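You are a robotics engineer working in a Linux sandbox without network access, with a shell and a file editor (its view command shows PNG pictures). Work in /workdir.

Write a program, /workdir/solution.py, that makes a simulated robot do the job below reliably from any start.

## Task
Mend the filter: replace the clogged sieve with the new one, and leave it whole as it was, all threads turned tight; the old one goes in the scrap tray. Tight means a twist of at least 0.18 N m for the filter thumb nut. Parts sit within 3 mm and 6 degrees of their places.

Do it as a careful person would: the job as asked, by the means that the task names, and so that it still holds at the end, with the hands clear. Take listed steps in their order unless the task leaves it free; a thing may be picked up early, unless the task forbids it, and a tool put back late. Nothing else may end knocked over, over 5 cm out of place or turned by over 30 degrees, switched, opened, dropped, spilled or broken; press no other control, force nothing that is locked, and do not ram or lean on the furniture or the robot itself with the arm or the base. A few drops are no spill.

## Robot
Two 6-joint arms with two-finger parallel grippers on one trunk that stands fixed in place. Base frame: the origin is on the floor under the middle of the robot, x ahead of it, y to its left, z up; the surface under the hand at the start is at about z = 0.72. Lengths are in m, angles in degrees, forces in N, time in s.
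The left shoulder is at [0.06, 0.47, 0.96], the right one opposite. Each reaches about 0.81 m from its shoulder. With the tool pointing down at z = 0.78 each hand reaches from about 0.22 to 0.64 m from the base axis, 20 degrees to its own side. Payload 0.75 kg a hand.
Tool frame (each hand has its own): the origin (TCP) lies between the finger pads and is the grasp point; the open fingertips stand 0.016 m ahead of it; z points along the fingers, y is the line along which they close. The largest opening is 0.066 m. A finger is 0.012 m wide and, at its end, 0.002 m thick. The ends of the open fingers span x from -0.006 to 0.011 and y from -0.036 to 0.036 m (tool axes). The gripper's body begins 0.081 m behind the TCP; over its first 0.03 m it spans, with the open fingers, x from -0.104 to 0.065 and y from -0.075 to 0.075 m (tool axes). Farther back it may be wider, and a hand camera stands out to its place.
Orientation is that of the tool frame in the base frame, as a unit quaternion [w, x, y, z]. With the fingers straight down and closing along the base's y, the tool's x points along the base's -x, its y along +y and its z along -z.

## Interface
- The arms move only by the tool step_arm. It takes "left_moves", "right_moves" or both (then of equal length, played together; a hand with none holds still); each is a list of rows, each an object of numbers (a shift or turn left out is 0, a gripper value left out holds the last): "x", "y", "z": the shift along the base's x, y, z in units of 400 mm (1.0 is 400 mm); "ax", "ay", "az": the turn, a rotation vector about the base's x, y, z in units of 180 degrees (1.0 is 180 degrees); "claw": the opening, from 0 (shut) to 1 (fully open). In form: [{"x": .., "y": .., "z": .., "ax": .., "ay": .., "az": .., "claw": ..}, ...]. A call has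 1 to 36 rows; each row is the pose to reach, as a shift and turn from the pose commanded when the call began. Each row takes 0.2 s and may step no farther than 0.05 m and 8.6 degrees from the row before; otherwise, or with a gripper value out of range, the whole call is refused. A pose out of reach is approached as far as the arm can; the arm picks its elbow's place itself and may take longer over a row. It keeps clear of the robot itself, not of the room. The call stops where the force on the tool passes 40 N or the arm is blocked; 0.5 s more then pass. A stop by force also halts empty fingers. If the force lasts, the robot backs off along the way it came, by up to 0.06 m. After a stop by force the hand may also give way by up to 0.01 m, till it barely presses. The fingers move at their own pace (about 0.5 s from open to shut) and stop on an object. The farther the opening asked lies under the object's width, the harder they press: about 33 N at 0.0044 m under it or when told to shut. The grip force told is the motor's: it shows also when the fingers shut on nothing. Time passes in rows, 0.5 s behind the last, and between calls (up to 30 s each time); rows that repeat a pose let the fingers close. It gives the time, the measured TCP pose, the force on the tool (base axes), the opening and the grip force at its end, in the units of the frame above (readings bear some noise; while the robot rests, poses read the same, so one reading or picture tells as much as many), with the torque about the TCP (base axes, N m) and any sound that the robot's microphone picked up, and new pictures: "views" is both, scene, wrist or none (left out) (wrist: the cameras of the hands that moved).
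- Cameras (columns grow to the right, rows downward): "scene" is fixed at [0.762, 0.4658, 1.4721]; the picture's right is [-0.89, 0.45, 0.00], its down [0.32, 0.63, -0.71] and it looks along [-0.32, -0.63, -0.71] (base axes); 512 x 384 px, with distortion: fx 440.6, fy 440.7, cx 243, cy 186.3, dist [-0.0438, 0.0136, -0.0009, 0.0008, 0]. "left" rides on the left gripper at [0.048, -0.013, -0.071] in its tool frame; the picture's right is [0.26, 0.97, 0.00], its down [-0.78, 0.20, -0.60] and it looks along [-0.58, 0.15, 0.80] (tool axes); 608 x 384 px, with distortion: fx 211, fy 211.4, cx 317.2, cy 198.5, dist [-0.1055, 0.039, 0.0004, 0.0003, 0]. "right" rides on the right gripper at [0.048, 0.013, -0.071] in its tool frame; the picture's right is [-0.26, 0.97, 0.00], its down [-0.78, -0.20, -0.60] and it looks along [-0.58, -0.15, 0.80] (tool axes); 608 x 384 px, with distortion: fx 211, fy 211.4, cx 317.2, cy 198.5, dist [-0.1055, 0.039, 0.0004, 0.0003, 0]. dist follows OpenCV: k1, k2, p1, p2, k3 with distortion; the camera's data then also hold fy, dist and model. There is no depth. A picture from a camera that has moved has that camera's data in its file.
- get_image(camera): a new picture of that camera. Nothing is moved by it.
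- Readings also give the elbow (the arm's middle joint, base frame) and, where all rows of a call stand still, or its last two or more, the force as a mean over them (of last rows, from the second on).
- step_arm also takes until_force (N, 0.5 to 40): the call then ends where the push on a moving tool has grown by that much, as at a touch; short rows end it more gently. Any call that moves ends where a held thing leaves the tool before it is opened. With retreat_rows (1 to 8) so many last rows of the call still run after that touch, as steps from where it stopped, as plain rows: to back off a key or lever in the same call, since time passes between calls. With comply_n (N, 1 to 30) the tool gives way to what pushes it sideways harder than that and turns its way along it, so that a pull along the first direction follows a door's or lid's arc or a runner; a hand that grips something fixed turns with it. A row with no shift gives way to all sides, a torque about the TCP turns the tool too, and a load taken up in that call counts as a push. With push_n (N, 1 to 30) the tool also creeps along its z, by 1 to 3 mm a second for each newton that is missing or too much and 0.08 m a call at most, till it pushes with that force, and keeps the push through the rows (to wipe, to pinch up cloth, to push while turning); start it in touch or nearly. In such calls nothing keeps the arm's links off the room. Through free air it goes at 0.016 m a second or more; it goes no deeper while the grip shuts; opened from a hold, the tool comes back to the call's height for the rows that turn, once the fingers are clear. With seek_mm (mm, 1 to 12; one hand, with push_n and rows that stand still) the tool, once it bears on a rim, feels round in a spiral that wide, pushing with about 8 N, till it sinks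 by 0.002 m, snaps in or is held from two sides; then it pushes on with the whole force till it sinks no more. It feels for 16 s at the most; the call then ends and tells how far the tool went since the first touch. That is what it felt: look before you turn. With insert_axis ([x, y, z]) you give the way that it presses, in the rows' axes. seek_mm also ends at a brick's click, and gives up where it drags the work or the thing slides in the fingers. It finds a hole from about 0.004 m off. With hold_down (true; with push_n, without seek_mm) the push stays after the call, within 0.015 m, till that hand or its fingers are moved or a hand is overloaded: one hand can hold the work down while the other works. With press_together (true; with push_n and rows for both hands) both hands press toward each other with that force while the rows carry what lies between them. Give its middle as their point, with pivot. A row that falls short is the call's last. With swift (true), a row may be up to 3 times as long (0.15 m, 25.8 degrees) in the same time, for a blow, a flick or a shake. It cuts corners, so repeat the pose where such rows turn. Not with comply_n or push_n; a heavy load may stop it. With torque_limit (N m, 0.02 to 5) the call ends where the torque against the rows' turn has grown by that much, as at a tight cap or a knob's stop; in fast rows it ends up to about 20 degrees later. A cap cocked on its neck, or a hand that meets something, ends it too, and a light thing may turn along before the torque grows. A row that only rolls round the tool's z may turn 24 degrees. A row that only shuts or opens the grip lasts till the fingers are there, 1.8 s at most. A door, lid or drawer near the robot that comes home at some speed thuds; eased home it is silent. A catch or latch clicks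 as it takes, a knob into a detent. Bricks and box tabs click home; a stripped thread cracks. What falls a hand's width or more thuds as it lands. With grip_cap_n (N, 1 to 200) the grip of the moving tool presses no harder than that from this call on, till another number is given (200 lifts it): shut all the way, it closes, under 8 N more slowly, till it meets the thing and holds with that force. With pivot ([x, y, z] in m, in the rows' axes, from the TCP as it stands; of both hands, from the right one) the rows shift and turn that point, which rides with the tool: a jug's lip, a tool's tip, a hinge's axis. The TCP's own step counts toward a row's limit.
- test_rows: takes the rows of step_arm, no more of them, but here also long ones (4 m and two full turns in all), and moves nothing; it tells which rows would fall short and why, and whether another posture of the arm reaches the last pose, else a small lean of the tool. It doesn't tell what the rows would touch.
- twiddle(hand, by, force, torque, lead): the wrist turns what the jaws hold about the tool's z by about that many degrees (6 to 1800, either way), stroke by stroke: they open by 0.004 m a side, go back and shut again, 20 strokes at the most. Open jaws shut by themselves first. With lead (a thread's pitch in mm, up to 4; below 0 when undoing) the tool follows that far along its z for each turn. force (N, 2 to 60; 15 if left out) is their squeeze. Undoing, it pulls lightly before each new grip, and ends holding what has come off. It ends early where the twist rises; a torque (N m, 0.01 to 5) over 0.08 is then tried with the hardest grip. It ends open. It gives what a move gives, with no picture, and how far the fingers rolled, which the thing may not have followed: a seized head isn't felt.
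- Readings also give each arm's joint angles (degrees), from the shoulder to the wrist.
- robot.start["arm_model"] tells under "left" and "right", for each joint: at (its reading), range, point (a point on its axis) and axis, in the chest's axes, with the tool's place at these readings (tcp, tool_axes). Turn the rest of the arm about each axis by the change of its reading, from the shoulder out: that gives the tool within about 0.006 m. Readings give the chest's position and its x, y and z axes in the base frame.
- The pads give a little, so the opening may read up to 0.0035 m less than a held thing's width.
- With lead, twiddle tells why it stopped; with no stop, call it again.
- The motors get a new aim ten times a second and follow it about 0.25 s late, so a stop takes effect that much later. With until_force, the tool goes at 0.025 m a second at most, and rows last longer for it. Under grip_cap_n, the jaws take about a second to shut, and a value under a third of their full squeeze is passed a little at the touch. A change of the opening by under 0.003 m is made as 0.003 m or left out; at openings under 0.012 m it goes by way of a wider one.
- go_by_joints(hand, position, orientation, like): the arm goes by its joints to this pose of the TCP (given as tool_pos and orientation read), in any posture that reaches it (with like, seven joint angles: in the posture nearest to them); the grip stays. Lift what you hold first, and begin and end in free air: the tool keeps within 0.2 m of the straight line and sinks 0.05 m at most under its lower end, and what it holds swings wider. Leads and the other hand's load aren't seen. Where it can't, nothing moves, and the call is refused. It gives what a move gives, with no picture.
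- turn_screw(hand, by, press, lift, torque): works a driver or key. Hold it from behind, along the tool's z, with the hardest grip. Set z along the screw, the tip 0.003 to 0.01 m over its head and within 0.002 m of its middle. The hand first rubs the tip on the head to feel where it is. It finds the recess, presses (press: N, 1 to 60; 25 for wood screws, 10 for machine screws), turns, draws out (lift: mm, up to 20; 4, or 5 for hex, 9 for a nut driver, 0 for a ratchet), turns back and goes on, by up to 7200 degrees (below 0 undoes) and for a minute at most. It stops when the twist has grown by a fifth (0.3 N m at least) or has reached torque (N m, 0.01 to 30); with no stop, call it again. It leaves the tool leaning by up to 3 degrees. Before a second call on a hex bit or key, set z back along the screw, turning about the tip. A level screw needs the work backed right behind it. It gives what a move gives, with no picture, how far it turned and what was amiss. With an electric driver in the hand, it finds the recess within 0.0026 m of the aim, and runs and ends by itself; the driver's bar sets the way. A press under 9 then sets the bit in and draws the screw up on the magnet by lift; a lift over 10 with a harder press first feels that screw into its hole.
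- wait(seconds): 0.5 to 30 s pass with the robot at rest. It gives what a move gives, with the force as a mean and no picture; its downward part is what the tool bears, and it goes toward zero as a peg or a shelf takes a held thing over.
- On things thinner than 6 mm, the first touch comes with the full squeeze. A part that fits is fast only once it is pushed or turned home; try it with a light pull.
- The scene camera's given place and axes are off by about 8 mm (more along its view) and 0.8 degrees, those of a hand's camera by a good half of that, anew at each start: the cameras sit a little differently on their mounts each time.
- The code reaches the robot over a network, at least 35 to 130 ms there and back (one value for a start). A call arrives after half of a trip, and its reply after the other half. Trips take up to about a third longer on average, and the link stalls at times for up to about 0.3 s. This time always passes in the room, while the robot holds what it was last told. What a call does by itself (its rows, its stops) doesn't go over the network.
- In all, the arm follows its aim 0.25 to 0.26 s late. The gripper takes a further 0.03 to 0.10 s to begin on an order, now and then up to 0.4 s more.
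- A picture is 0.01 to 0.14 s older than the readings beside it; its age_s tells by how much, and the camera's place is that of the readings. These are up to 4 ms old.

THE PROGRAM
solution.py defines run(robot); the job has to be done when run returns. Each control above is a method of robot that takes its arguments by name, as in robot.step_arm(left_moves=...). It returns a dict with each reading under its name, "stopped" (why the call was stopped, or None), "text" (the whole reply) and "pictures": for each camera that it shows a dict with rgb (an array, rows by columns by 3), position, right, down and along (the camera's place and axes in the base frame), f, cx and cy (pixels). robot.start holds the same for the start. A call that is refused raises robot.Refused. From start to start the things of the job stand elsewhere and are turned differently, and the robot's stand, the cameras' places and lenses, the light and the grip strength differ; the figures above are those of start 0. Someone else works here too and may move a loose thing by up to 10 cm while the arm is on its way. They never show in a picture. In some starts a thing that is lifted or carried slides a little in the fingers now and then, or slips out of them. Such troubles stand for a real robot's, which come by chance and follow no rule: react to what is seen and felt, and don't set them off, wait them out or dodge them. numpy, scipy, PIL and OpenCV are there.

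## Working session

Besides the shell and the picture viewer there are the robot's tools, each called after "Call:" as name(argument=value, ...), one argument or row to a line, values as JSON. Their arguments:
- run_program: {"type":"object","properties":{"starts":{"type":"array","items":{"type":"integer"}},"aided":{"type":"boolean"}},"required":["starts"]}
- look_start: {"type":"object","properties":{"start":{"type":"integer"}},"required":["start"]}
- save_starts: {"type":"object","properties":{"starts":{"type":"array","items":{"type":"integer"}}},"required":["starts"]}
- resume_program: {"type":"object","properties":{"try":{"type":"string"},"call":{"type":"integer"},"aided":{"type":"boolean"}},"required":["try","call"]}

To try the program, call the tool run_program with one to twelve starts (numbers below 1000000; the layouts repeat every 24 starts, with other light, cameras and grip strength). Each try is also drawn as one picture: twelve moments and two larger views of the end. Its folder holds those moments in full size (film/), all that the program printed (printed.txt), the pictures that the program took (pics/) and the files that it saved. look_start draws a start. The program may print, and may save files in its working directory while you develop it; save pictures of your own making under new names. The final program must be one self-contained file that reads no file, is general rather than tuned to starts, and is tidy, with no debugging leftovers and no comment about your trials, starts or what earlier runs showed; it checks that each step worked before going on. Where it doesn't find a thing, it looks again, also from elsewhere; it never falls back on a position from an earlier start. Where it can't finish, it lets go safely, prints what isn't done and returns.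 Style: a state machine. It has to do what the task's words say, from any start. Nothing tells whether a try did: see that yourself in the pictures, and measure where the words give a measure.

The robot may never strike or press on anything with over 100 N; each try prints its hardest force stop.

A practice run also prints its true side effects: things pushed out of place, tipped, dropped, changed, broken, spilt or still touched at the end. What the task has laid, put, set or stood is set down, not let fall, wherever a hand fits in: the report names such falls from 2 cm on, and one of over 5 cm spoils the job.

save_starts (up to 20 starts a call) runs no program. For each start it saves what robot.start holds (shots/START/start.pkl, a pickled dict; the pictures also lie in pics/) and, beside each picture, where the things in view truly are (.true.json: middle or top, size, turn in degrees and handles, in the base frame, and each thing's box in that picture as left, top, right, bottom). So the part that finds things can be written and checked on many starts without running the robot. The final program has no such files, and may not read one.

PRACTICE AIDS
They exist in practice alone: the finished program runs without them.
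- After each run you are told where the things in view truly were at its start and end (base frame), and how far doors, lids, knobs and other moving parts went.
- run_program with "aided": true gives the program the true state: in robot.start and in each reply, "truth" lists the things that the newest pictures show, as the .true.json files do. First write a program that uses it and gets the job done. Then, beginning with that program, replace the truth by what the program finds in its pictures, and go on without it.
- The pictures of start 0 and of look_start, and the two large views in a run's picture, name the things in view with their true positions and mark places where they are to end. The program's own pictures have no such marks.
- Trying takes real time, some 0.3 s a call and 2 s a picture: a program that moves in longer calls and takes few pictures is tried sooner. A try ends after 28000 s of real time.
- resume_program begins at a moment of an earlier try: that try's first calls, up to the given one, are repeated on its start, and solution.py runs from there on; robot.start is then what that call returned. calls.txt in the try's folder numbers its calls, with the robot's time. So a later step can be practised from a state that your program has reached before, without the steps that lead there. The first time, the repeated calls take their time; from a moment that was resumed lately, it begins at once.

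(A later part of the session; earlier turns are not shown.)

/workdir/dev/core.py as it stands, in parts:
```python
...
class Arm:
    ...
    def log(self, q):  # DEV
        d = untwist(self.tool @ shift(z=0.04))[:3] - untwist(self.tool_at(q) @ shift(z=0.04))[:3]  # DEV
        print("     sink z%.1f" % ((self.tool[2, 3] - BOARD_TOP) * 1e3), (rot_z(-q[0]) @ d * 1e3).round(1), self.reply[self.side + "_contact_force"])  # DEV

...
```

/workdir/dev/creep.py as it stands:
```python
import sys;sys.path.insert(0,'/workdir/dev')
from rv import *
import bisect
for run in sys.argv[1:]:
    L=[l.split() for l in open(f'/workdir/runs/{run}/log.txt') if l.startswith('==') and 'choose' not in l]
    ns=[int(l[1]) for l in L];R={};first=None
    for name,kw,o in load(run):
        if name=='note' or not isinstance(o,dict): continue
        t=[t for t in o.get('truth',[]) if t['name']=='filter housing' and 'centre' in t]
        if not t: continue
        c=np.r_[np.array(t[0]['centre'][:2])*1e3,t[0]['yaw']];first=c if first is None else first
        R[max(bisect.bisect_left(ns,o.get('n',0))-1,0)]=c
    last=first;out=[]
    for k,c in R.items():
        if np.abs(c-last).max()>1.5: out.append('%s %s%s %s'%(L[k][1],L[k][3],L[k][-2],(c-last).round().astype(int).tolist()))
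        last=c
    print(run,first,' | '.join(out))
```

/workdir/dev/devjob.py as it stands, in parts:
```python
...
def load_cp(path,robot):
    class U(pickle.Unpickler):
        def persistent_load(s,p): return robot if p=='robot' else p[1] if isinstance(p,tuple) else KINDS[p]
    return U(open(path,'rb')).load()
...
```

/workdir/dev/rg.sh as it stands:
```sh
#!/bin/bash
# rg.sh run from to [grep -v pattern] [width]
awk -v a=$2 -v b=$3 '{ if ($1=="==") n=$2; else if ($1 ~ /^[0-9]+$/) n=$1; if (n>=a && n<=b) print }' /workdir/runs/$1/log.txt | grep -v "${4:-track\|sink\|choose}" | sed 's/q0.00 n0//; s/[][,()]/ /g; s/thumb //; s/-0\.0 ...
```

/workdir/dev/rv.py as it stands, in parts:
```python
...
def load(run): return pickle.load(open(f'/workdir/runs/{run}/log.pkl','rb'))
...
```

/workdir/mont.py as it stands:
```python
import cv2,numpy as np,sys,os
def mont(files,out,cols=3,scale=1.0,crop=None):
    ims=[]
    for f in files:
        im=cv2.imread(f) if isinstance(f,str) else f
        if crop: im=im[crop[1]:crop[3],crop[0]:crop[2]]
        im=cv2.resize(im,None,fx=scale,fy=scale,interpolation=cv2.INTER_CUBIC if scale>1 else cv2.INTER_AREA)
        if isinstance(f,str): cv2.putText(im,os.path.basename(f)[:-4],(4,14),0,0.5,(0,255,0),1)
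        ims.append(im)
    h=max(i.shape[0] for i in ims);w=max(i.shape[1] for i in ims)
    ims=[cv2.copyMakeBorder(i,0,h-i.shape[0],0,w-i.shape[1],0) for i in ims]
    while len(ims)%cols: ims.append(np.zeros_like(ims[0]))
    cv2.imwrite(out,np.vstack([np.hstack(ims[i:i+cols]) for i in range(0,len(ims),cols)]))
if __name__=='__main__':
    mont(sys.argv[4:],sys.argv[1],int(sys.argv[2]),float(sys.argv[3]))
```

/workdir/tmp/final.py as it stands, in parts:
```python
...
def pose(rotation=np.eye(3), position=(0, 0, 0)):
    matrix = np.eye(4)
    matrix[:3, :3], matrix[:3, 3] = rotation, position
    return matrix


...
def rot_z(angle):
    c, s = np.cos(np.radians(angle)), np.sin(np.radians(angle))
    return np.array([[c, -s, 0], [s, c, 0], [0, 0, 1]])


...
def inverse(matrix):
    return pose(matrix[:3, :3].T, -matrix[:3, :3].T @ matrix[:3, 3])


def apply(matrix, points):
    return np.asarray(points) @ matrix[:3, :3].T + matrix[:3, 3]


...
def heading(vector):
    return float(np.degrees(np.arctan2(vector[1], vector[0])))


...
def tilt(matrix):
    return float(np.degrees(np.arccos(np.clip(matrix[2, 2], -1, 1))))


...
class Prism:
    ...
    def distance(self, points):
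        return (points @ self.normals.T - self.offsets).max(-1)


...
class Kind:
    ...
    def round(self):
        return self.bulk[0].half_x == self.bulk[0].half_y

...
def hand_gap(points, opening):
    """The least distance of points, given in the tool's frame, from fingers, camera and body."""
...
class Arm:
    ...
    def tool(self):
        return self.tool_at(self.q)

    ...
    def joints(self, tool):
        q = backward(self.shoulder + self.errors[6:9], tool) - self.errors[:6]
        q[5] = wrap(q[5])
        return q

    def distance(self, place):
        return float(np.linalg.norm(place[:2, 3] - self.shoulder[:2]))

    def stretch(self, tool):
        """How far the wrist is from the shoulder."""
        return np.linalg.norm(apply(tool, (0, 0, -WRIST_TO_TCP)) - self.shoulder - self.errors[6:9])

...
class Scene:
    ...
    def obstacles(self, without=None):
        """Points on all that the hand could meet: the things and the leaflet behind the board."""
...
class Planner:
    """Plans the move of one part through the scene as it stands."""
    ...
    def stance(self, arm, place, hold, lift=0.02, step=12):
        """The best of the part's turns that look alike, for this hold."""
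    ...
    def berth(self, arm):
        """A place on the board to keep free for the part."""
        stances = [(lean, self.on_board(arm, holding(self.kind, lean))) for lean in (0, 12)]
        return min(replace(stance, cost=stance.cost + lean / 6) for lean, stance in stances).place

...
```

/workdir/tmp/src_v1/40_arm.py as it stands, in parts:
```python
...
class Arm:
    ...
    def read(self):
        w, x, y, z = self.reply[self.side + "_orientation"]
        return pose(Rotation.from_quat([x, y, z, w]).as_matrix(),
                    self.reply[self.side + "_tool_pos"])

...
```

Call:
run_program(
  starts=[26,27,28,30,32,33,34,35,36,39,40,41],
  aided=true,
)

```text
start 26: the program ran to its end; ended at 442 s after 323 calls; force stops 0; side effects: none; picture: runs/047_start26/film.png
truly, at the start (base frame, m): filter housing middle [0.41, -0.007, 0.78], turned -133.0 degrees; new sieve middle [0.652, 0.122, 0.755], turned -135.0 degrees; baffle ring middle [0.402, 0.0, 0.775], turned -133.0 degrees; filter dome middle [0.402, 0.0, 0.782], turned -133.0 degrees; clamp bar middle [0.402, 0.0, 0.81], turned -133.0 degrees; filter thumb nut middle [0.443, 0.044, 0.823], turned -133.0 degrees; filter thumb nut middle [0.361, -0.044, 0.823], turned -133.0 degrees; scrap tray top [0.346, -0.215, 0.732], turned -135.0 degrees; scrap tray middle [0.346, -0.215, 0.74], turned -135.0 degrees; filter service board middle [0.483, -0.048, 0.724], turned -135.0 degrees; filter leaflet middle [0.719, -0.342, 0.853], turned -139.0 degrees
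truly, at the end (base frame, m): filter housing middle [0.407, -0.005, 0.78], turned -129.0 degrees; new sieve middle [0.652, 0.122, 0.755], turned -135.0 degrees; baffle ring middle [0.399, 0.002, 0.775], turned -129.0 degrees; filter dome middle [0.399, 0.001, 0.782], turned -129.0 degrees; clamp bar middle [0.399, 0.001, 0.81], turned -129.0 degrees; filter thumb nut middle [0.437, 0.048, 0.831], turned -13.0 degrees; filter thumb nut middle [0.448, -0.125, 0.735], turned -160.0 degrees; scrap tray top [0.347, -0.215, 0.732], turned -135.0 degrees; scrap tray middle [0.347, -0.215, 0.74], turned -135.0 degrees; sliding glass door middle [0.577, -0.747, 1.112], slid to 1.15 (shut 0.0, open 1.15); caddy leaflet middle [0.278, -0.816, 0.853], turned -135.0 degrees
truly, parts that move: sliding glass door slides from 0 (shut) to 1150 (open) mm: 1150 at the start, 1150 to 1150 on the way, 1150 at the end
Setback: there is no place for the thumb nut
Setback: there is no place for the thumb nut
Not done: the clogged sieve isn't in the tray; the new sieve isn't in place; the thumb nut isn't in 
== 294 t413 set_down thumb nut +0.06 [11s]

start 27: the program ran to its end; ended at 1426 s after 1131 calls; force stops 0; side effects: none; picture: runs/047_start27/film.png
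truly, at the start (base frame, m): filter housing middle [0.508, 0.137, 0.78], turned -99.0 degrees; new sieve middle [0.408, 0.4, 0.755], turned -83.0 degrees; baffle ring middle [0.497, 0.139, 0.775], turned -99.0 degrees; filter dome middle [0.497, 0.139, 0.782], turned -99.0 degrees; clamp bar middle [0.497, 0.139, 0.81], turned -99.0 degrees; filter thumb nut middle [0.506, 0.198, 0.823], turned -99.0 degrees; filter thumb nut middle [0.487, 0.08, 0.823], turned -99.0 degrees; scrap tray top [0.485, -0.049, 0.732], turned -83.0 degrees; filter service board middle [0.438, 0.162, 0.724], turned -83.0 degrees; scrap tray middle [0.485, -0.049, 0.74], turned -83.0 degrees; filter leaflet middle [0.751, 0.289, 0.853], turned -90.0 degrees
truly, at the end (base frame, m): filter housing middle [0.491, 0.139, 0.78], turned -105.0 degrees; baffle ring middle [0.481, 0.141, 0.775], turned -105.0 degrees; filter dome middle [0.48, 0.141, 0.782], turned -104.0 degrees; clamp bar middle [0.481, 0.141, 0.81], turned -105.0 degrees; filter thumb nut middle [0.496, 0.199, 0.824], turned -113.0 degrees; filter thumb nut middle [0.465, 0.083, 0.823], turned 75.0 degrees; clogged sieve middle [0.462, -0.018, 0.759], turned -121.0 degrees; scrap tray top [0.485, -0.049, 0.732], turned -83.0 degrees
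Setback: stopped in row 4 (left hand): the held thing left the tool; the commanded pose is now the m
LOST [([0.486, 0.141, 0.81], -102.0, 0)]
The filter is mended.
== 1125 t1409 inspect thumb nut -0.06 [25s]

start 28: the program ran to its end; ended at 1418 s after 1067 calls; force stops 0; side effects: none; picture: runs/047_start28/film.png
truly, at the start (base frame, m): filter housing middle [0.436, -0.124, 0.78], turned -128.0 degrees; new sieve middle [0.629, 0.086, 0.755], turned -134.0 degrees; baffle ring middle [0.428, -0.117, 0.775], turned -128.0 degrees; filter dome middle [0.428, -0.117, 0.782], turned -128.0 degrees; clamp bar middle [0.428, -0.117, 0.81], turned -128.0 degrees; filter thumb nut middle [0.464, -0.069, 0.823], turned -128.0 degrees; filter thumb nut middle [0.391, -0.164, 0.823], turned -128.0 degrees; scrap tray top [0.33, -0.257, 0.732], turned -134.0 degrees; scrap tray middle [0.33, -0.257, 0.74], turned -134.0 degrees; filter service board middle [0.464, -0.087, 0.724], turned -134.0 degrees; filter leaflet middle [0.762, -0.231, 0.853], turned -139.0 degrees
truly, at the end (base frame, m): filter housing middle [0.437, -0.123, 0.78], turned -128.0 degrees; new sieve middle [0.428, -0.117, 0.771], turned -150.0 degrees; baffle ring middle [0.429, -0.116, 0.775], turned -128.0 degrees; filter dome middle [0.428, -0.117, 0.782], turned -127.0 degrees; clamp bar middle [0.428, -0.117, 0.81], turned -128.0 degrees; filter thumb nut middle [0.465, -0.069, 0.823], turned 42.0 degrees; filter thumb nut middle [0.391, -0.164, 0.824], turned -133.0 degrees; clogged sieve middle [0.332, -0.258, 0.759], turned -136.0 degrees; scrap tray top [0.331, -0.256, 0.732], turned -134.0 degrees; scrap tray middle [0.331, -0.256, 0.74], turned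 -134.0 degrees; sliding glass door middle [0.542, -0.783, 1.112], slid to 1.15 (shut 0.0, open 1.15)
truly, parts that move: sliding glass door slides from 0 (shut) to 1150 (open) mm: 1150 at the start, 1150 to 1150 on the way, 1150 at the end
The filter is mended.
== 1062 t1410 inspect thumb nut +0.06 [23s]

start 30: the program ran to its end; ended at 1398 s after 1116 calls; force stops 0; side effects: none; picture: runs/047_start30/film.png
truly, at the start (base frame, m): filter housing middle [0.424, -0.068, 0.78], turned -117.0 degrees; new sieve middle [0.601, 0.151, 0.755], turned -123.0 degrees; baffle ring middle [0.415, -0.063, 0.775], turned -117.0 degrees; filter dome middle [0.415, -0.063, 0.782], turned -117.0 degrees; clamp bar middle [0.415, -0.063, 0.81], turned -117.0 degrees; filter thumb nut middle [0.442, -0.01, 0.823], turned -117.0 degrees; filter thumb nut middle [0.387, -0.116, 0.823], turned -117.0 degrees; scrap tray top [0.37, -0.242, 0.732], turned -123.0 degrees; scrap tray middle [0.37, -0.242, 0.74], turned -123.0 degrees; filter service board middle [0.47, -0.05, 0.724], turned -123.0 degrees; filter leaflet middle [0.734, -0.274, 0.853], turned -136.0 degrees
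truly, at the end (base frame, m): filter housing middle [0.425, -0.067, 0.78], turned -117.0 degrees; new sieve middle [0.415, -0.061, 0.771], turned -119.0 degrees; baffle ring middle [0.416, -0.061, 0.775], turned -116.0 degrees; filter dome middle [0.415, -0.062, 0.782], turned -116.0 degrees; clamp bar middle [0.415, -0.061, 0.81], turned -117.0 degrees; filter thumb nut middle [0.443, -0.008, 0.823], turned -170.0 degrees; filter thumb nut middle [0.388, -0.115, 0.824], turned -131.0 degrees; clogged sieve middle [0.375, -0.239, 0.759], turned -136.0 degrees; scrap tray top [0.371, -0.241, 0.732], turned -123.0 degrees; sliding glass door middle [0.542, -0.712, 1.112], slid to 1.15 (shut 0.0, open 1.15); scrap tray middle [0.371, -0.241, 0.74], turned -123.0 degrees; caddy leaflet middle [0.243, -0.78, 0.853], turned -135.0 degrees
truly, parts that move: sliding glass door slides from 0 (shut) to 1150 (open) mm: 1150 at the start, 1150 to 1150 on the way, 1150 at the end
The filter is mended.
== 1111 t1390 inspect thumb nut +0.06 [23s]

start 32: the program ran to its end; ended at 1441 s after 1122 calls; force stops 0; side effects: none; picture: runs/047_start32/film.png
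truly, at the start (base frame, m): filter housing middle [0.384, -0.023, 0.78], turned -148.0 degrees; new sieve middle [0.601, 0.159, 0.755], turned -128.0 degrees; baffle ring middle [0.378, -0.014, 0.775], turned -148.0 degrees; filter dome middle [0.378, -0.014, 0.782], turned -148.0 degrees; clamp bar middle [0.378, -0.014, 0.81], turned -148.0 degrees; filter thumb nut middle [0.429, 0.018, 0.823], turned -148.0 degrees; filter thumb nut middle [0.327, -0.046, 0.823], turned -148.0 degrees; scrap tray top [0.336, -0.212, 0.732], turned -128.0 degrees; scrap tray middle [0.336, -0.212, 0.74], turned -128.0 degrees; filter leaflet middle [0.647, -0.307, 0.853], turned -139.0 degrees; filter service board middle [0.453, -0.03, 0.724], turned -128.0 degrees
truly, at the end (base frame, m): filter housing middle [0.382, -0.021, 0.78], turned -140.0 degrees; baffle ring middle [0.375, -0.011, 0.775], turned -143.0 degrees; filter dome middle [0.375, -0.012, 0.782], turned -129.0 degrees; clamp bar middle [0.374, -0.012, 0.81], turned -140.0 degrees; filter thumb nut middle [0.421, 0.026, 0.823], turned 143.0 degrees; filter thumb nut middle [0.329, -0.051, 0.824], turned -149.0 degrees; clogged sieve middle [0.337, -0.21, 0.759], turned -152.0 degrees; scrap tray top [0.337, -0.212, 0.732], turned -128.0 degrees; sliding glass door middle [0.542, -0.712, 1.112], slid to 1.15 (shut 0.0, open 1.15); scrap tray middle [0.337, -0.212, 0.74], turned -128.0 degrees; caddy leaflet middle [0.243, -0.78, 0.853], turned -135.0 degrees; filter leaflet middle [0.647, -0.307, 0.853], turned -139.0 degrees
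truly, parts that move: sliding glass door slides from 0 (shut) to 1150 (open) mm: 1150 at the start, 1150 to 1150 on the way, 1150 at the end
The filter is mended.
== 1117 t1432 inspect thumb nut +0.06 [22s]

start 33: the program ran to its end; ended at 1588 s after 1185 calls; force stops 0; side effects: none; picture: runs/047_start33/film.png
truly, at the start (base frame, m): filter housing middle [0.439, -0.045, 0.78], turned -139.0 degrees; new sieve middle [0.648, 0.139, 0.755], turned -139.0 degrees; baffle ring middle [0.432, -0.037, 0.775], turned -139.0 degrees; filter dome middle [0.432, -0.037, 0.782], turned -139.0 degrees; clamp bar middle [0.432, -0.037, 0.81], turned -139.0 degrees; filter thumb nut middle [0.477, 0.002, 0.823], turned -139.0 degrees; filter thumb nut middle [0.387, -0.076, 0.823], turned -139.0 degrees; scrap tray top [0.316, -0.172, 0.732], turned -139.0 degrees; scrap tray middle [0.316, -0.172, 0.74], turned -139.0 degrees; filter service board middle [0.466, -0.017, 0.724], turned -139.0 degrees; filter leaflet middle [0.725, -0.193, 0.853], turned -135.0 degrees
truly, at the end (base frame, m): filter housing middle [0.44, -0.045, 0.78], turned -140.0 degrees; new sieve middle [0.433, -0.037, 0.771], turned -170.0 degrees; baffle ring middle [0.433, -0.037, 0.775], turned -148.0 degrees; filter dome middle [0.433, -0.037, 0.782], turned -90.0 degrees; clamp bar middle [0.433, -0.037, 0.81], turned -140.0 degrees; filter thumb nut middle [0.479, 0.002, 0.823], turned -88.0 degrees; filter thumb nut middle [0.387, -0.076, 0.824], turned -171.0 degrees; clogged sieve middle [0.317, -0.173, 0.759], turned -139.0 degrees; scrap tray top [0.317, -0.171, 0.732], turned -139.0 degrees; sliding glass door middle [0.542, -0.712, 1.112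], slid to 1.15 (shut 0.0, open 1.15); caddy leaflet middle [0.243, -0.78, 0.853], turned -135.0 degrees; scrap tray middle [0.317, -0.171, 0.74], turned -139.0 degrees
truly, parts that move: sliding glass door slides from 0 (shut) to 1150 (open) mm: 1150 at the start, 1150 to 1150 on the way, 1150 at the end
Setback: stopped in row 4 (right hand): the held thing left the tool; the commanded pose is now the 
The filter is mended.
== 1180 t1578 inspect thumb nut +0.06 [27s]

start 34: the program ran to its end; ended at 1441 s after 1138 calls; force stops 0; side effects: none; picture: runs/047_start34/film.png
truly, at the start (base frame, m): filter housing middle [0.364, -0.054, 0.78], turned -164.0 degrees; new sieve middle [0.587, 0.111, 0.755], turned -137.0 degrees; baffle ring middle [0.361, -0.043, 0.775], turned -164.0 degrees; filter dome middle [0.361, -0.043, 0.782], turned -164.0 degrees; clamp bar middle [0.361, -0.043, 0.81], turned -164.0 degrees; filter thumb nut middle [0.418, -0.026, 0.823], turned -164.0 degrees; filter thumb nut middle [0.303, -0.06, 0.823], turned -164.0 degrees; scrap tray top [0.27, -0.216, 0.732], turned -137.0 degrees; filter service board middle [0.413, -0.053, 0.724], turned -137.0 degrees; scrap tray middle [0.27, -0.216, 0.74], turned -137.0 degrees; filter leaflet middle [0.67, -0.271, 0.853], turned -144.0 degrees
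truly, at the end (base frame, m): filter housing middle [0.367, -0.061, 0.78], turned -166.0 degrees; new sieve middle [0.365, -0.05, 0.771], turned -175.0 degrees; baffle ring middle [0.365, -0.05, 0.775], turned -171.0 degrees; filter dome middle [0.364, -0.05, 0.782], turned 80.0 degrees; clamp bar middle [0.364, -0.05, 0.81], turned -167.0 degrees; filter thumb nut middle [0.423, -0.036, 0.823], turned 94.0 degrees; filter thumb nut middle [0.306, -0.064, 0.824], turned -160.0 degrees; clogged sieve middle [0.272, -0.215, 0.759], turned -163.0 degrees; scrap tray top [0.271, -0.215, 0.732], turned -137.0 degrees; sliding glass door middle [0.506, -0.747, 1.112], slid to 1.15 (shut 0.0, open 1.15); scrap tray middle [0.271, -0.215, 0.74], turned -137.0 degrees; caddy leaflet middle [0.208, -0.816, 0.853], turned -135.0 degrees
truly, parts that move: sliding glass door slides from 0 (shut) to 1150 (open) mm: 1150 at the start, 1150 to 1150 on the way, 1150 at the end
The filter is mended.
== 1133 t1432 inspect thumb nut +0.06 [24s]

start 35: the program ran to its end; ended at 1715 s after 1374 calls; force stops 0; side effects: none; picture: runs/047_start35/film.png
truly, at the start (base frame, m): filter housing middle [0.504, 0.128, 0.78], turned -92.0 degrees; new sieve middle [0.387, 0.389, 0.755], turned -83.0 degrees; baffle ring middle [0.493, 0.128, 0.775], turned -92.0 degrees; filter dome middle [0.493, 0.128, 0.782], turned -92.0 degrees; clamp bar middle [0.493, 0.128, 0.81], turned -92.0 degrees; filter thumb nut middle [0.495, 0.188, 0.823], turned -92.0 degrees; filter thumb nut middle [0.492, 0.068, 0.823], turned -92.0 degrees; scrap tray top [0.462, -0.06, 0.732], turned -83.0 degrees; filter service board middle [0.416, 0.151, 0.724], turned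 -83.0 degrees; scrap tray middle [0.462, -0.06, 0.74], turned -83.0 degrees
truly, at the end (base frame, m): filter housing middle [0.485, 0.123, 0.78], turned -104.0 degrees; baffle ring middle [0.475, 0.126, 0.775], turned -104.0 degrees; filter dome middle [0.475, 0.126, 0.782], turned -103.0 degrees; clamp bar middle [0.475, 0.126, 0.81], turned -104.0 degrees; filter thumb nut middle [0.489, 0.184, 0.824], turned -131.0 degrees; filter thumb nut middle [0.46, 0.068, 0.823], turned 154.0 degrees; clogged sieve middle [0.438, -0.031, 0.759], turned -133.0 degrees; scrap tray top [0.462, -0.06, 0.732], turned -83.0 degrees
The filter is mended.
== 1368 t1698 inspect thumb nut -0.06 [27s]

start 36: the program ran to its end; ended at 1479 s after 1103 calls; force stops 0; side effects: none; picture: runs/047_start36/film.png
truly, at the start (base frame, m): filter housing middle [0.486, 0.114, 0.78], turned -92.0 degrees; new sieve middle [0.44, 0.399, 0.755], turned -92.0 degrees; baffle ring middle [0.475, 0.115, 0.775], turned -92.0 degrees; filter dome middle [0.475, 0.115, 0.782], turned -92.0 degrees; clamp bar middle [0.475, 0.115, 0.81], turned -92.0 degrees; filter thumb nut middle [0.477, 0.175, 0.823], turned -92.0 degrees; filter thumb nut middle [0.473, 0.055, 0.823], turned -92.0 degrees; clogged sieve middle [0.475, 0.115, 0.771], turned -92.0 degrees; scrap tray top [0.442, -0.056, 0.732], turned -92.0 degrees; scrap tray middle [0.442, -0.056, 0.74], turned -92.0 degrees; filter service board middle [0.431, 0.16, 0.724], turned -92.0 degrees; filter leaflet middle [0.741, 0.188, 0.853], turned -95.0 degrees
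truly, at the end (base frame, m): filter housing middle [0.471, 0.112, 0.78], turned -100.0 degrees; new sieve middle [0.461, 0.114, 0.771], turned -98.0 degrees; baffle ring middle [0.461, 0.114, 0.775], turned -99.0 degrees; filter dome middle [0.46, 0.114, 0.782], turned -97.0 degrees; clamp bar middle [0.461, 0.115, 0.81], turned -100.0 degrees; filter thumb nut middle [0.471, 0.173, 0.824], turned -123.0 degrees; filter thumb nut middle [0.45, 0.055, 0.823], turned 157.0 degrees; clogged sieve middle [0.426, -0.027, 0.759], turned -138.0 degrees; scrap tray top [0.442, -0.056, 0.732], turned -92.0 degrees
The filter is mended.
== 1097 t1462 inspect thumb nut -0.06 [24s]

start 39: the program ran to its end; ended at 1380 s after 1070 calls; force stops 0; side effects: none; picture: runs/047_start39/film.png
truly, at the start (base frame, m): filter housing middle [0.468, 0.131, 0.78], turned -97.0 degrees; new sieve middle [0.383, 0.402, 0.755], turned -86.0 degrees; baffle ring middle [0.457, 0.132, 0.775], turned -97.0 degrees; filter dome middle [0.457, 0.132, 0.782], turned -97.0 degrees; clamp bar middle [0.457, 0.132, 0.81], turned -97.0 degrees; filter thumb nut middle [0.464, 0.192, 0.823], turned -97.0 degrees; filter thumb nut middle [0.45, 0.072, 0.823], turned -97.0 degrees; scrap tray top [0.431, -0.051, 0.732], turned -86.0 degrees; scrap tray middle [0.431, -0.051, 0.74], turned -86.0 degrees; filter service board middle [0.398, 0.162, 0.724], turned -86.0 degrees; filter leaflet middle [0.736, 0.262, 0.853], turned -96.0 degrees
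truly, at the end (base frame, m): filter housing middle [0.468, 0.129, 0.78], turned -98.0 degrees; baffle ring middle [0.458, 0.131, 0.775], turned -103.0 degrees; filter dome middle [0.457, 0.13, 0.782], turned -97.0 degrees; clamp bar middle [0.457, 0.13, 0.81], turned -98.0 degrees; filter thumb nut middle [0.465, 0.19, 0.824], turned -100.0 degrees; filter thumb nut middle [0.449, 0.071, 0.823], turned 175.0 degrees; clogged sieve middle [0.413, -0.023, 0.759], turned -136.0 degrees; scrap tray top [0.433, -0.052, 0.732], turned -86.0 degrees; filter service board middle [0.399, 0.161, 0.724], turned -86.0 degrees
The filter is mended.
== 1064 t1364 inspect thumb nut -0.06 [24s]

start 40: the program ran to its end; ended at 1427 s after 1085 calls; force stops 0; side effects: none; picture: runs/047_start40/film.png
truly, at the start (base frame, m): filter housing middle [0.469, 0.127, 0.78], turned -85.0 degrees; new sieve middle [0.404, 0.4, 0.755], turned -88.0 degrees; baffle ring middle [0.458, 0.126, 0.775], turned -85.0 degrees; filter dome middle [0.458, 0.126, 0.782], turned -85.0 degrees; clamp bar middle [0.458, 0.126, 0.81], turned -85.0 degrees; filter thumb nut middle [0.454, 0.186, 0.823], turned -85.0 degrees; filter thumb nut middle [0.463, 0.066, 0.823], turned -85.0 degrees; scrap tray top [0.442, -0.054, 0.732], turned -88.0 degrees; filter service board middle [0.413, 0.16, 0.724], turned -88.0 degrees; scrap tray middle [0.442, -0.054, 0.74], turned -88.0 degrees; filter leaflet middle [0.762, 0.297, 0.853], turned -90.0 degrees
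truly, at the end (base frame, m): filter housing middle [0.467, 0.125, 0.78], turned -87.0 degrees; baffle ring middle [0.456, 0.124, 0.775], turned -102.0 degrees; filter dome middle [0.456, 0.125, 0.782], turned -86.0 degrees; clamp bar middle [0.456, 0.124, 0.81], turned -88.0 degrees; filter thumb nut middle [0.453, 0.185, 0.824], turned -82.0 degrees; filter thumb nut middle [0.459, 0.065, 0.823], turned 178.0 degrees; clogged sieve middle [0.42, -0.024, 0.759], turned -137.0 degrees; scrap tray top [0.442, -0.054, 0.732], turned -88.0 degrees
The filter is mended.
== 1079 t1411 inspect thumb nut -0.06 [23s]

start 41: the program ran to its end; ended at 1593 s after 1294 calls; force stops 0; side effects: none; picture: runs/047_start41/film.png
truly, at the start (base frame, m): filter housing middle [0.461, -0.07, 0.78], turned -137.0 degrees; new sieve middle [0.637, 0.135, 0.755], turned -132.0 degrees; baffle ring middle [0.453, -0.062, 0.775], turned -137.0 degrees; filter dome middle [0.453, -0.062, 0.782], turned -137.0 degrees; clamp bar middle [0.453, -0.062, 0.81], turned -137.0 degrees; filter thumb nut middle [0.497, -0.021, 0.823], turned -137.0 degrees; filter thumb nut middle [0.409, -0.103, 0.823], turned -137.0 degrees; scrap tray top [0.348, -0.217, 0.732], turned -132.0 degrees; scrap tray middle [0.348, -0.217, 0.74], turned -132.0 degrees; filter service board middle [0.477, -0.044, 0.724], turned -132.0 degrees
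truly, at the end (base frame, m): filter housing middle [0.46, -0.073, 0.78], turned -138.0 degrees; new sieve middle [0.452, -0.065, 0.771], turned -153.0 degrees; baffle ring middle [0.453, -0.065, 0.775], turned -141.0 degrees; filter dome middle [0.453, -0.065, 0.782], turned -124.0 degrees; clamp bar middle [0.452, -0.065, 0.81], turned -138.0 degrees; filter thumb nut middle [0.497, -0.024, 0.823], turned -80.0 degrees; filter thumb nut middle [0.408, -0.105, 0.824], turned -142.0 degrees; clogged sieve middle [0.348, -0.218, 0.759], turned -134.0 degrees; scrap tray top [0.348, -0.217, 0.732], turned -132.0 degrees; scrap tray middle [0.348, -0.217, 0.74], turned -132.0 degrees; caddy leaflet middle [0.243, -0.78, 0.853], turned -135.0 degrees
truly, parts that move: sliding glass door slides from 0 (shut) to 1150 (open) mm: 1150 at the start, 1150 to 1150 on the way, 1150 at the end
Setback: stopped in row 2 (right hand): the held thing left the tool; the commanded pose is now the 
The filter is mended.
== 1289 t1584 inspect thumb nut +0.06 [26s]
```

```bash
cd /workdir; grep -n "" runs/047_start26/log.txt | grep -A14 "step.*rise 7\.[6-9]" | tail -32 | cut -d: -f2- | sed 's/[][,()]/ /g' | tr -s ' ' | cut -c1-125 | head -24; for r in runs/047_start*; do echo $r $(grep -v "^  \|^==\|^SITS\|^RECOVER\|^Setback\|^The" $r/log.txt | cut -c1-24 | tr '\n' ';'); done | cut -c10-200
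```

```text
 148 r step -150 high 0.0 aim -1.1 exc -0.0 rise 7.94 o25.5 F 5.1 7.1 0.8 Mz -0.13 0.361 -0.045 0.831 -3.0 1 
 148 r rolled q0.00 n0 -0.2 -0.0 -0.0 | -0.3 -0.3 0.6 o25.5 F 5.1 7.1 0.8 Mz -0.13 0.361 -0.045 0.831 -3.0 1 
 150 r pull 7.5 o24.8 F 0.2 0.8 -5.7 Mz 0.0 0.361 -0.046 0.838 -2.0 1 
 152 r hold q0.84 n45 0.4 -0.0 0.6 | 0.1 0.0 0.0 o24.8 F 1.1 -0.1 -5.0 Mz 0.03 0.36 -0.046 0.848 -2.0 1 
== 152 t0 set_down thumb nut -0.06 9s 
 157 r hold q0.88 n45 -0.2 0.2 -0.4 | -0.1 -0.1 0.0 o24.8 F 1.0 1.4 2.6 Mz -0.11 0.45 -0.123 0.824 -160.0 0 
 159 r hold q0.88 n45 -0.0 -0.0 -0.1 | 0.1 0.1 -0.0 o24.8 F 0.5 2.7 3.6 Mz -0.01 0.45 -0.124 0.77 -160.0 1 
 sink z27.3 -1.5 0. -1.3 -7.2 -7.3 3.1 
 sink z25.5 -2. -0.3 -1.1 -9.4 -7.7 4.1 
 sink z23.6 -1.9 -0. -1. -9.5 -8.4 3.0 
 sink z23.6 -1.3 0. 1. -7.3 -6.7 4.7 
 sink z23.6 -1.2 -0.3 2.9 -11.2 -10.0 7.7 
 165 r rests 0.8 o24.8 F -11.2 -10.0 7.7 Mz -0.08 0.448 -0.125 0.736 -160.0 0 
 168 r recognise thumb nut q0.93 n66 -0.5 -0.0 0.2 | 0.0 -0.1 -0.0 o44.8 F 0.0 0.9 -5.4 Mz -0.02 0.448 -0.125 0.735 -160.0 0 
== 168 t0 choose thumb nut -0.06 9s 
--
 278 l step -97 high 0.7 aim 5.3 exc -0.1 rise 7.72 o25.5 F -6.2 5.8 -2.0 Mz -0.12 0.437 0.048 0.834 -67.0 1 
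 279 l step -150 high 0.6 aim 4.9 exc -0.0 rise 7.90 o25.5 F 3.7 -3.4 -0.7 Mz -0.12 0.437 0.048 0.834 -14.0 2 
 279 l rolled q0.00 n0 0.6 0.4 -0.6 | -0.1 -1.0 1.2 o25.5 F 3.7 -3.4 -0.7 Mz -0.12 0.437 0.048 0.834 -14.0 2 
 281 l pull 6.8 o25.2 F 0.9 -0.1 -6.0 Mz 0.0 0.437 0.047 0.841 -14.0 2 
 283 l hold q0.95 n44 -0.7 -1.0 3.5 | 0.8 -0.7 -0.0 o25.2 F 0.8 -0.3 -5.7 Mz 0.05 0.437 0.047 0.85 -14.0 2 
== 283 t0 set_down thumb nut +0.06 10s 
Setback: there is no place for the thumb nut
== 283 t0 recover thumb nut +0.06 10s 
start26 Not done: the clogged si;
start27 STOPPED 338 stopped in r;LOST [([0.486, 0.141, 0.;
start28
start30
start32
start33 STOPPED 261 stopped in r;
start34
start35
start36
start39
start40
start41 STOPPED 967 stopped in r;
```

```bash
cd /workdir; for r in runs/047_start*; do echo -n "${r: -2} "; awk '/^== /{if(s)printf "| %s ",s; s=""} / torque /{s=s" "$4; n=split(s,a," "); if(n>4) s=" "a[n-3]" "a[n-2]" "a[n-1]" "a[n]} END{print ""}' $r/log.txt; done; python dev/creep.py 047_start27 047_start35 047_start36 047_start32 047_start34
```

```text
26 
27 |  0.28 0.25 0.30 0.32 |  0.26 0.22 0.29 0.31 
28 |  0.20 0.21 0.32 0.30 |  0.23 0.24 0.30 0.32 
30 |  0.18 0.30 0.30 0.35 |  0.20 0.29 0.26 0.37 
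32 |  0.19 0.22 0.20 0.38 |  0.28 0.22 0.37 0.32 
33 |  0.17 0.28 0.29 0.36 |  0.27 0.29 0.27 0.33 
34 |  0.26 0.29 0.31 0.40 |  0.22 0.21 0.34 0.28 
35 |  0.27 0.27 0.30 0.44 |  0.20 0.31 0.27 0.36 
36 |  0.28 0.28 0.31 0.34 |  0.28 0.24 0.29 0.38 
39 |  0.26 0.26 0.33 0.33 |  0.25 0.31 0.23 0.37 
40 |  0.17 0.21 0.31 0.29 |  0.25 0.22 0.30 0.39 
41 |  0.26 0.21 0.28 0.33 |  0.27 0.25 0.29 0.40 
047_start27 [508. 137. -99.] 35 unscrew+0.06 [-4, 2, 3] | 163 unscrew-0.06 [-7, 0, -6] | 860 screw_on-0.06 [-5, -2, -4]
047_start35 [504. 128. -92.] 34 unscrew+0.06 [-1, 0, 2] | 165 unscrew-0.06 [-6, -2, -5] | 789 fit-0.06 [-2, -1, -2] | 817 screw_on-0.06 [-9, -3, -7]
047_start36 [486. 114. -92.] 34 unscrew+0.06 [-1, 1, 2] | 159 unscrew-0.06 [-7, -2, -5] | 800 screw_on-0.06 [-5, -1, -4]
047_start32 [ 384.  -23. -148.] 34 unscrew-0.06 [0, -2, 1] | 166 unscrew+0.06 [0, 3, 3] | 680 screw_on-0.06 [-2, -2, 1] | 817 screw_on+0.06 [0, 5, 3] | 1068 tighten-0.06 [0, -2, 0]
047_start34 [ 364.  -54. -164.] 34 unscrew-0.06 [0, -1, 2] | 838 screw_on+0.06 [3, -5, -4]
```

```bash
cd /workdir; cat > tmp/t.py <<'EOF'
import sys;sys.path.insert(0,'/workdir/dev')
from rv import *
from devjob import load_cp
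np.set_printoptions(precision=3)
d,_=load_cp('runs/047_start26/cp/0283_set_down.pkl',None);sc=d['scene'];arm=d['arm'];hold=d['hold']
print(arm.side,arm.tool[:3,3],'tilt',180-tilt(arm.tool),'hold tilt',180-tilt(hold),hold[:3,3])
P=Planner(sc,d['arms'],d['part']);print(len(P.spots))
for c,p in sorted(P.spots,key=lambda e:e[0])[:12]: print('%.1f'%c,p[:2,3],'%.2f'%arm.distance(p),P.stance(arm,p,hold).cost,end=' ; ')
print();print([(p.name,p.pose[:2,3] if p.pose is not None else None,p.berth[:2,3] if p.berth is not None else None) for p in sc.parts]);print(sc.board[:2,3],heading(sc.board[:,0]))
EOF
python tmp/t.py; dev/rg.sh 047_start26 168 176 | head -12
```

```text
left [0.438 0.045 0.863] tilt 0.9713751450277925 hold tilt 0.3165072056160909 [0.   0.   0.02]
252
3.4 [0.472 0.108] 0.55 inf ; 3.7 [0.462 0.097] 0.55 inf ; 4.0 [0.472 0.087] 0.56 inf ; 4.1 [0.483 0.097] 0.56 inf ; 4.4 [0.483 0.076] 0.58 inf ; 4.5 [0.589 0.118] 0.64 inf ; 4.6 [0.493 0.087] 0.58 inf ; 4.7 [0.493 0.065] 0.59 inf ; 5.0 [0.504 0.055] 0.61 inf ; 5.2 [ 0.334 -0.094] 0.63 inf ; 5.3 [0.578 0.129] 0.62 inf ; 5.3 [ 0.324 -0.104] 0.63 inf ; 
[('scrap tray', array([ 0.347, -0.215]), None), ('clogged sieve', None, None), ('new sieve', array([0.653, 0.119]), None), ('baffle ring', None, array([ 0.271, -0.115])), ('filter dome', None, array([0.568, 0.182])), ('clamp bar', None, array([0.546, 0.076])), ('thumb nut', array([ 0.45 , -0.126]), None), ('thumb nut', None, None)]
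[ 0.483 -0.051] -135.0
 168 r recognise nut q0.93 n66 -0.5 0 0.2 | 0 -0.1 0 o44.8 F 0 0.9 -5.4 Mz -0.02 0.448 -0.125 0.735 -160.0 0 
== 168 t0 unscrew nut +0.06 9s 
 173 l nut 0 q0.91 n66 0.2 -0.4 1.2 | 0 0 0 o40.0 F -13.3 16.0 -0.8 Mz 0.13 0.441 0.043 0.823 -132.0 0 
```

```bash
cd /workdir; cat >> tmp/t.py <<'EOF'
print(arm.errors)
for c,p in sorted(P.spots,key=lambda e:arm.distance(e[1]))[:6]:
    t=p@hold;near=P.obstacles[(P.obstacles[:,2]>.731)]
    print(p[:2,3],'%.3f'%arm.distance(p),'stretch %.3f'%arm.stretch(t),arm.joints(t).round(0),'gaps %.3f'%max(hand_gap(apply(inverse(p@pose(rot_z(y))@hold),near),.045) for y in range(0,360,12)))
print(arm.q,arm.stretch(arm.tool))
EOF
python tmp/t.py | tail -8
```

```text
[ 0.     0.405 -0.662 -0.394  0.219  0.719 -0.     0.    -0.     0.001 -0.003 -0.005 -0.333  0.534  0.382]
[0.462 0.097] 0.548 stretch 0.549 [-43.  55.  62.   1.  63.  41.] gaps -0.004
[0.472 0.108] 0.549 stretch 0.550 [-41.  55.  62.   1.  63.  43.] gaps -0.004
[0.472 0.087] 0.563 stretch 0.564 [-43.  58.  55.   1.  67.  41.] gaps -0.004
[0.483 0.097] 0.564 stretch 0.565 [-42.  59.  54.   1.  67.  42.] gaps -0.004
[0.483 0.076] 0.578 stretch 0.579 [-43.  63.  46.   1.  71.  41.] gaps -0.004
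[0.493 0.087] 0.579 stretch 0.580 [-42.  63.  46.   1.  72.  42.] gaps -0.004
[ -48.429   51.914   44.74     0.59    84.336 -149.5  ] 0.58110627514272
```

```bash
cd /workdir; cat > dev/creep2.py <<'EOF'
import sys;sys.path.insert(0,'/workdir/dev')
from rv import *
import bisect
for run in sys.argv[1:]:
    L=[l.split() for l in open(f'/workdir/runs/{run}/log.txt') if l.startswith('==') and 'choose' not in l]
    ns=[int(l[1]) for l in L];R={};last=None
    for name,kw,o in load(run):
        if name=='note' or not isinstance(o,dict): continue
        t=[t for t in o.get('truth',[]) if t['name']=='filter housing' and 'centre' in t]
        if not t or 'n' not in o: continue
        c=np.r_[np.array(t[0]['centre'][:2])*1e3,t[0]['yaw']];k=L[max(bisect.bisect_left(ns,o['n'])-1,0)]
        if last is not None and k[3] in('unscrew','screw_on','tighten') and name=='step_arm':
            s='left' if 'left_moves' in kw else 'right';a,b=lo[s+'_opening'],o[s+'_opening'];dq=abs(lo[s+'_joint angles'][-1]-o[s+'_joint angles'][-1])
            cat='clamp' if a>.03>b else 'open' if a<.03<b else 'free' if a>.03 else 'hold' if dq<2 else ('roll%d'%(1 if dq>20 else 0))+('H' if o[s+'_grip_force']>20 else '')
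            R.setdefault(k[3]+k[-2],{}).setdefault(cat,np.zeros(3))[:]+=c-last
        last=c;lo=o
    print(run,{k:{c:d.round().astype(int).tolist() for c,d in v.items() if np.abs(d).max()>1.5} for k,v in R.items() if np.abs(sum(v.values())).max()>2.5})
EOF
python dev/creep2.py 047_start27 047_start35 047_start36 047_start32 047_start34 045_start7; dev/rg.sh 047_start35 196 226 | cut -c1-110
```

```text
 197 l nut 0.3 q0.84 n66 0 -0.3 0.7 | 0 0 0 o40.5 F -10.3 9.6 -1.1 Mz 0.11 0.487 0.068 0.824 -2.0 0 
 204 l grasped 0.5 askew 0 -0.2 0.2 1.0 | 0.5 -0.4 0.2 o25.5 F 8.8 -8.2 -0.4 Mz 0.04 0.487 0.068 0.824 -2.0 0 
 205 l step 110 high -0.8 aim 0.5 exc -0.2 rise 0.49 o25.5 F 4.1 -2.0 0.5 Mz -0.13 0.486 0.068 0.824 49.0 0 
 206 l step 58 high -1.0 aim 1.1 exc -0.3 rise 0.67 o25.5 F 5.7 -4.7 1.7 Mz -0.11 0.486 0.068 0.824 101.0 0 
 207 l step 6 high -1.2 aim 1.9 exc -0.1 rise 0.85 o25.5 F 5.4 -4.6 1.2 Mz -0.12 0.486 0.068 0.824 153.0 0 
 208 l step -46 high -1.1 aim 2.5 exc -0.2 rise 1.03 o25.5 F -3.7 3.5 -1.1 Mz -0.12 0.486 0.068 0.824 -156.0 0
 209 l step -98 high -1.2 aim 3.2 exc -0.3 rise 1.21 o25.5 F 10.7 -9.9 0.6 Mz -0.11 0.486 0.068 0.825 -103.0 0
 210 l step -150 high -1.2 aim 4.0 exc -0.2 rise 1.39 o25.5 F 5.5 -4.6 0.6 Mz -0.1 0.486 0.068 0.825 -51.0 0 
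 210 l rolled 0.2 1.7 1.2 | -0.1 -0.8 0.9 o25.5 F 5.5 -4.6 0.6 Mz -0.1 0.486 0.068 0.825 -51.0 0 
 213 l nut 1.4 q0.85 n66 -0.1 -0.3 1.1 | 0 0 0.0 o39.4 F 10.9 -9.6 -0.3 Mz 0.1 0.486 0.068 0.825 -51.0 0 
 216 l grasped 0.6 askew 0 0.2 0.3 -1.4 | 0.6 -0.2 -0.2 o25.5 F 8.6 -9.5 -0.1 Mz 0.01 0.486 0.068 0.825 -51.0 
 217 l step 112 high 1.5 aim -0.9 exc -0.2 rise 1.57 o25.5 F 4.4 -3.3 2.1 Mz -0.12 0.486 0.068 0.825 1.0 0 
 218 l step 60 high 1.5 aim -1.8 exc -0.3 rise 1.75 o25.5 F 1.5 -0.5 2.3 Mz -0.12 0.486 0.068 0.825 53.0 0 
 219 l step 7 high 1.1 aim -2.5 exc -0.1 rise 1.93 o25.5 F 7.9 -6.1 6.7 Mz -0.12 0.486 0.068 0.825 106.0 0 
 220 l step -45 high 0.8 aim -2.9 exc -0.2 rise 2.12 o25.5 F 5.0 -4.3 1.2 Mz -0.15 0.486 0.068 0.826 158.0 0 
 221 l step -98 high 0.5 aim -3.2 exc -0.3 rise 2.30 o25.5 F -8.6 7.8 0.6 Mz -0.12 0.486 0.068 0.826 -149.0 0 
 222 l step -150 high 0.3 aim -3.5 exc -0.2 rise 2.48 o25.5 F 1.3 -1.3 -0.2 Mz -0.12 0.486 0.068 0.826 -96.0 0
 222 l rolled 0.4 0.4 -0.3 | 0.4 -0.4 1.0 o25.5 F 1.3 -1.3 -0.2 Mz -0.12 0.486 0.068 0.826 -96.0 0 
 225 l nut 2.5 q0.82 n66 0.1 0 0.3 | -0.1 0.1 0 o39.4 F 10.9 -11.1 -0.2 Mz 0.08 0.486 0.068 0.826 -96.0 0 Traceback (most recent call last):
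  File "/workdir/dev/creep2.py", line 13, in <module>
    s='left' if 'left_moves' in kw else 'right';a,b=lo[s+'_opening'],o[s+'_opening'];dq=abs(lo[s+'_joint angles'][-1]-o[s+'_joint angles'][-1])
                                                    ~~^^^^^^^^^^^^^^
KeyError: 'right_opening'
```

```bash
cd /workdir; python - <<'EOF'
p='dev/creep2.py';s=open(p).read()
s=s.replace("last=c;lo=o","last=c;lo={**lo,**o}").replace("R={};last=None","R={};last=None;lo={}")
open(p,'w').write(s)
EOF
python dev/creep2.py 047_start27 047_start35 047_start36 047_start32 047_start34 045_start7
```

```text
047_start27 {'unscrew+0.06': {'roll0H': [-2, 1, 1], 'roll1': [-2, 1, 2]}, 'unscrew-0.06': {'roll0H': [-2, 1, -2], 'roll1': [-5, -1, -4]}, 'screw_on-0.06': {'roll1': [-3, -1, -2], 'roll0': [-2, -1, -2]}}
047_start35 {'unscrew-0.06': {'roll0H': [-3, 0, -2], 'roll1': [-3, -2, -3]}, 'screw_on-0.06': {'roll1': [-5, -2, -3], 'roll0': [-5, -1, -4]}}
047_start36 {'unscrew-0.06': {'roll0H': [-3, 0, -2], 'roll1': [-3, -2, -3]}, 'screw_on-0.06': {'roll0': [-4, -1, -3]}}
047_start32 {'unscrew+0.06': {'roll1': [0, 2, 2]}, 'screw_on+0.06': {'roll1': [0, 4, 2], 'roll0': [0, 2, 1]}}
047_start34 {'screw_on+0.06': {'roll1': [1, -2, -2], 'roll0': [2, -3, -2]}}
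045_start7 {'unscrew-0.06': {'roll1': [-9, -2, -6]}, 'screw_on+0.06': {'roll1': [-4, 5, 4]}, 'screw_on-0.06': {'roll1': [-4, -1, -3], 'roll0': [-2, -1, -2]}}
```

```bash
cd /workdir; python -c "
import cv2
im=cv2.imread('runs/047_start35/film.png');print(im.shape);h=im.shape[0]
cv2.imwrite('tmp/o.png',im[int(h*.58):])"; ls runs/047_start35/film | tr '\n' ' '
```

```text
(1000, 1280, 3)
00_0s.png 01_49s.png 02_94s.png 03_168s.png 04_268s.png 05_410s.png 06_595s.png 07_733s.png 08_903s.png 09_1175s.png 10_1445s.png 11_1715s.png 
```

View /workdir/tmp/o.png

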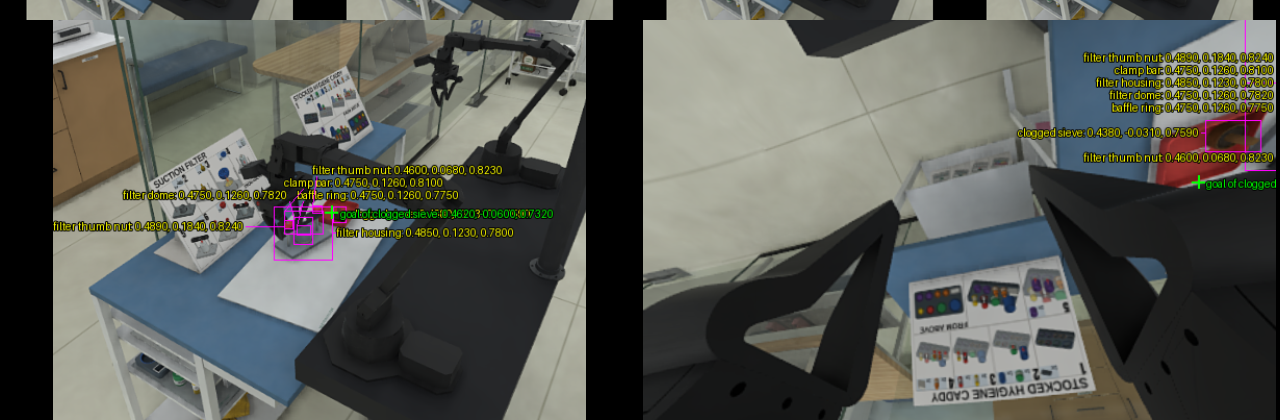

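```bash
cd /workdir; dev/rg.sh 047_start33 250 262 | cut -c1-112; dev/rg.sh 047_start41 958 968 | cut -c1-112;  dev/rg.sh 047_start27 333 350 | cut -c1-112
```

```text
 252 r nut 4.5 q0.87 n66 0 -0.1 -0.4 | 0 0 0 o40.0 F -5.2 -6.2 -0.7 Mz 0.11 0.477 0.001 0.827 -179.0 0 
 258 r grasped 1.0 askew 0 2.2 0.1 -1.8 | 0 -0.6 0 o25.6 F -3.9 -4.2 -0.1 Mz 0.05 0.477 0.001 0.827 -179.0 0 
 259 r step 111 high 3.8 aim -2.3 exc -0.5 rise 4.73 o25.9 F -16.9 -18.8 -1.5 Mz -0.17 0.477 0.001 0.827 -129.0 
 260 r step 59 high -0.8 aim -1.8 exc -2.9 rise 4.91 o23.4 F -6.9 -5.8 3.8 Mz -0.23 0.477 0.002 0.827 -124.0 1 
STOPPED 261 stopped in row 4 right hand : the held thing left the tool; the commanded pose is now the measured o
Setback: stopped in row 4 right hand : the held thing left the tool; the commanded pose is now the measured one
== 261 t377 recover nut +0.06 11s 
RECOVER nut 0 0.4554 0.0026 0.8405 
 961 r grasped 0.9 askew 0 1.9 -0.4 -3.5 | 0.1 -0.5 0 o25.6 F 5.6 6.5 -0.1 Mz 0 0.496 -0.024 0.827 -173.0 0 
 962 r step -153 high 4.0 aim -2.4 exc -0.4 rise 3.22 o25.6 F 11.7 10.8 4.0 Mz 0.13 0.496 -0.024 0.827 177.0 0 
 963 r step -141 high 4.0 aim -4.8 exc -0.6 rise 3.18 o25.6 F 12.7 11.7 3.4 Mz 0.11 0.496 -0.024 0.827 167.0 0 
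 964 r step -129 high 3.9 aim -7.1 exc -0.7 rise 3.14 o25.6 F 4.9 4.1 3.9 Mz 0.12 0.496 -0.024 0.827 157.0 0 
 965 r step -118 high 3.6 aim -9.3 exc -0.4 rise 3.10 o26.0 F 10.0 8.0 7.3 Mz 0.15 0.496 -0.024 0.826 147.0 0 
 966 r step -106 high 3.5 aim -10.0 exc 0 rise 3.05 o26.4 F -5.1 -6.6 4.9 Mz 0.15 0.496 -0.024 0.826 137.0 0 
STOPPED 967 stopped in row 2 right hand : the held thing left the tool; the commanded pose is now the measured o
Setback: stopped in row 2 right hand : the held thing left the tool; the commanded pose is now the measured one
== 967 t1253 recover nut +0.06 23s 
RECOVER nut 0 0.5122 -0.0425 0.844 
 335 l examine clamp bar q0.92 n112 0.2 0 0.6 | -0.1 0.1 0 o50.0 F -8.2 6.2 1.0 Mz -0.04 0.486 0.141 0.81 -102.0
 337 l pull 7.7 o31.3 F 4.7 -3.3 -5.4 Mz -0.05 0.487 0.141 0.818 -102.0 0 
STOPPED 338 stopped in row 4 left hand : the held thing left the tool; the commanded pose is now the measured on
Setback: stopped in row 4 left hand : the held thing left the tool; the commanded pose is now the measured one
== 338 t462 recover clamp bar +0.00 11s 
RECOVER clamp bar 0 0.4895 0.1436 0.8615 
LOST 0.486 0.141 0.81 -102.0 0 
== 342 t467 search clamp bar +0.00 11s 
 344 l examine clamp bar q0.83 n99 1.3 -1.4 -1.5 | 0.1 -0.3 0.2 o65.9 F 3.4 -2.1 2.8 Mz -0.1 0.486 0.141 0.81 -1
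== 344 t0 take clamp bar +0.00 11s 
 346 l examine clamp bar q0.85 n115 -1.2 -0.1 1.2 | -0.2 0.2 0.1 o50.0 F -11.2 7.4 0.2 Mz 0.07 0.486 0.141 0.81 
 350 l examine clamp bar q0.89 n110 -0.5 -0.2 1.5 | -0.2 0.2 0 o50.0 F 2.2 -2.5 -3.8 Mz -0.06 0.486 0.141 0.81 -
```

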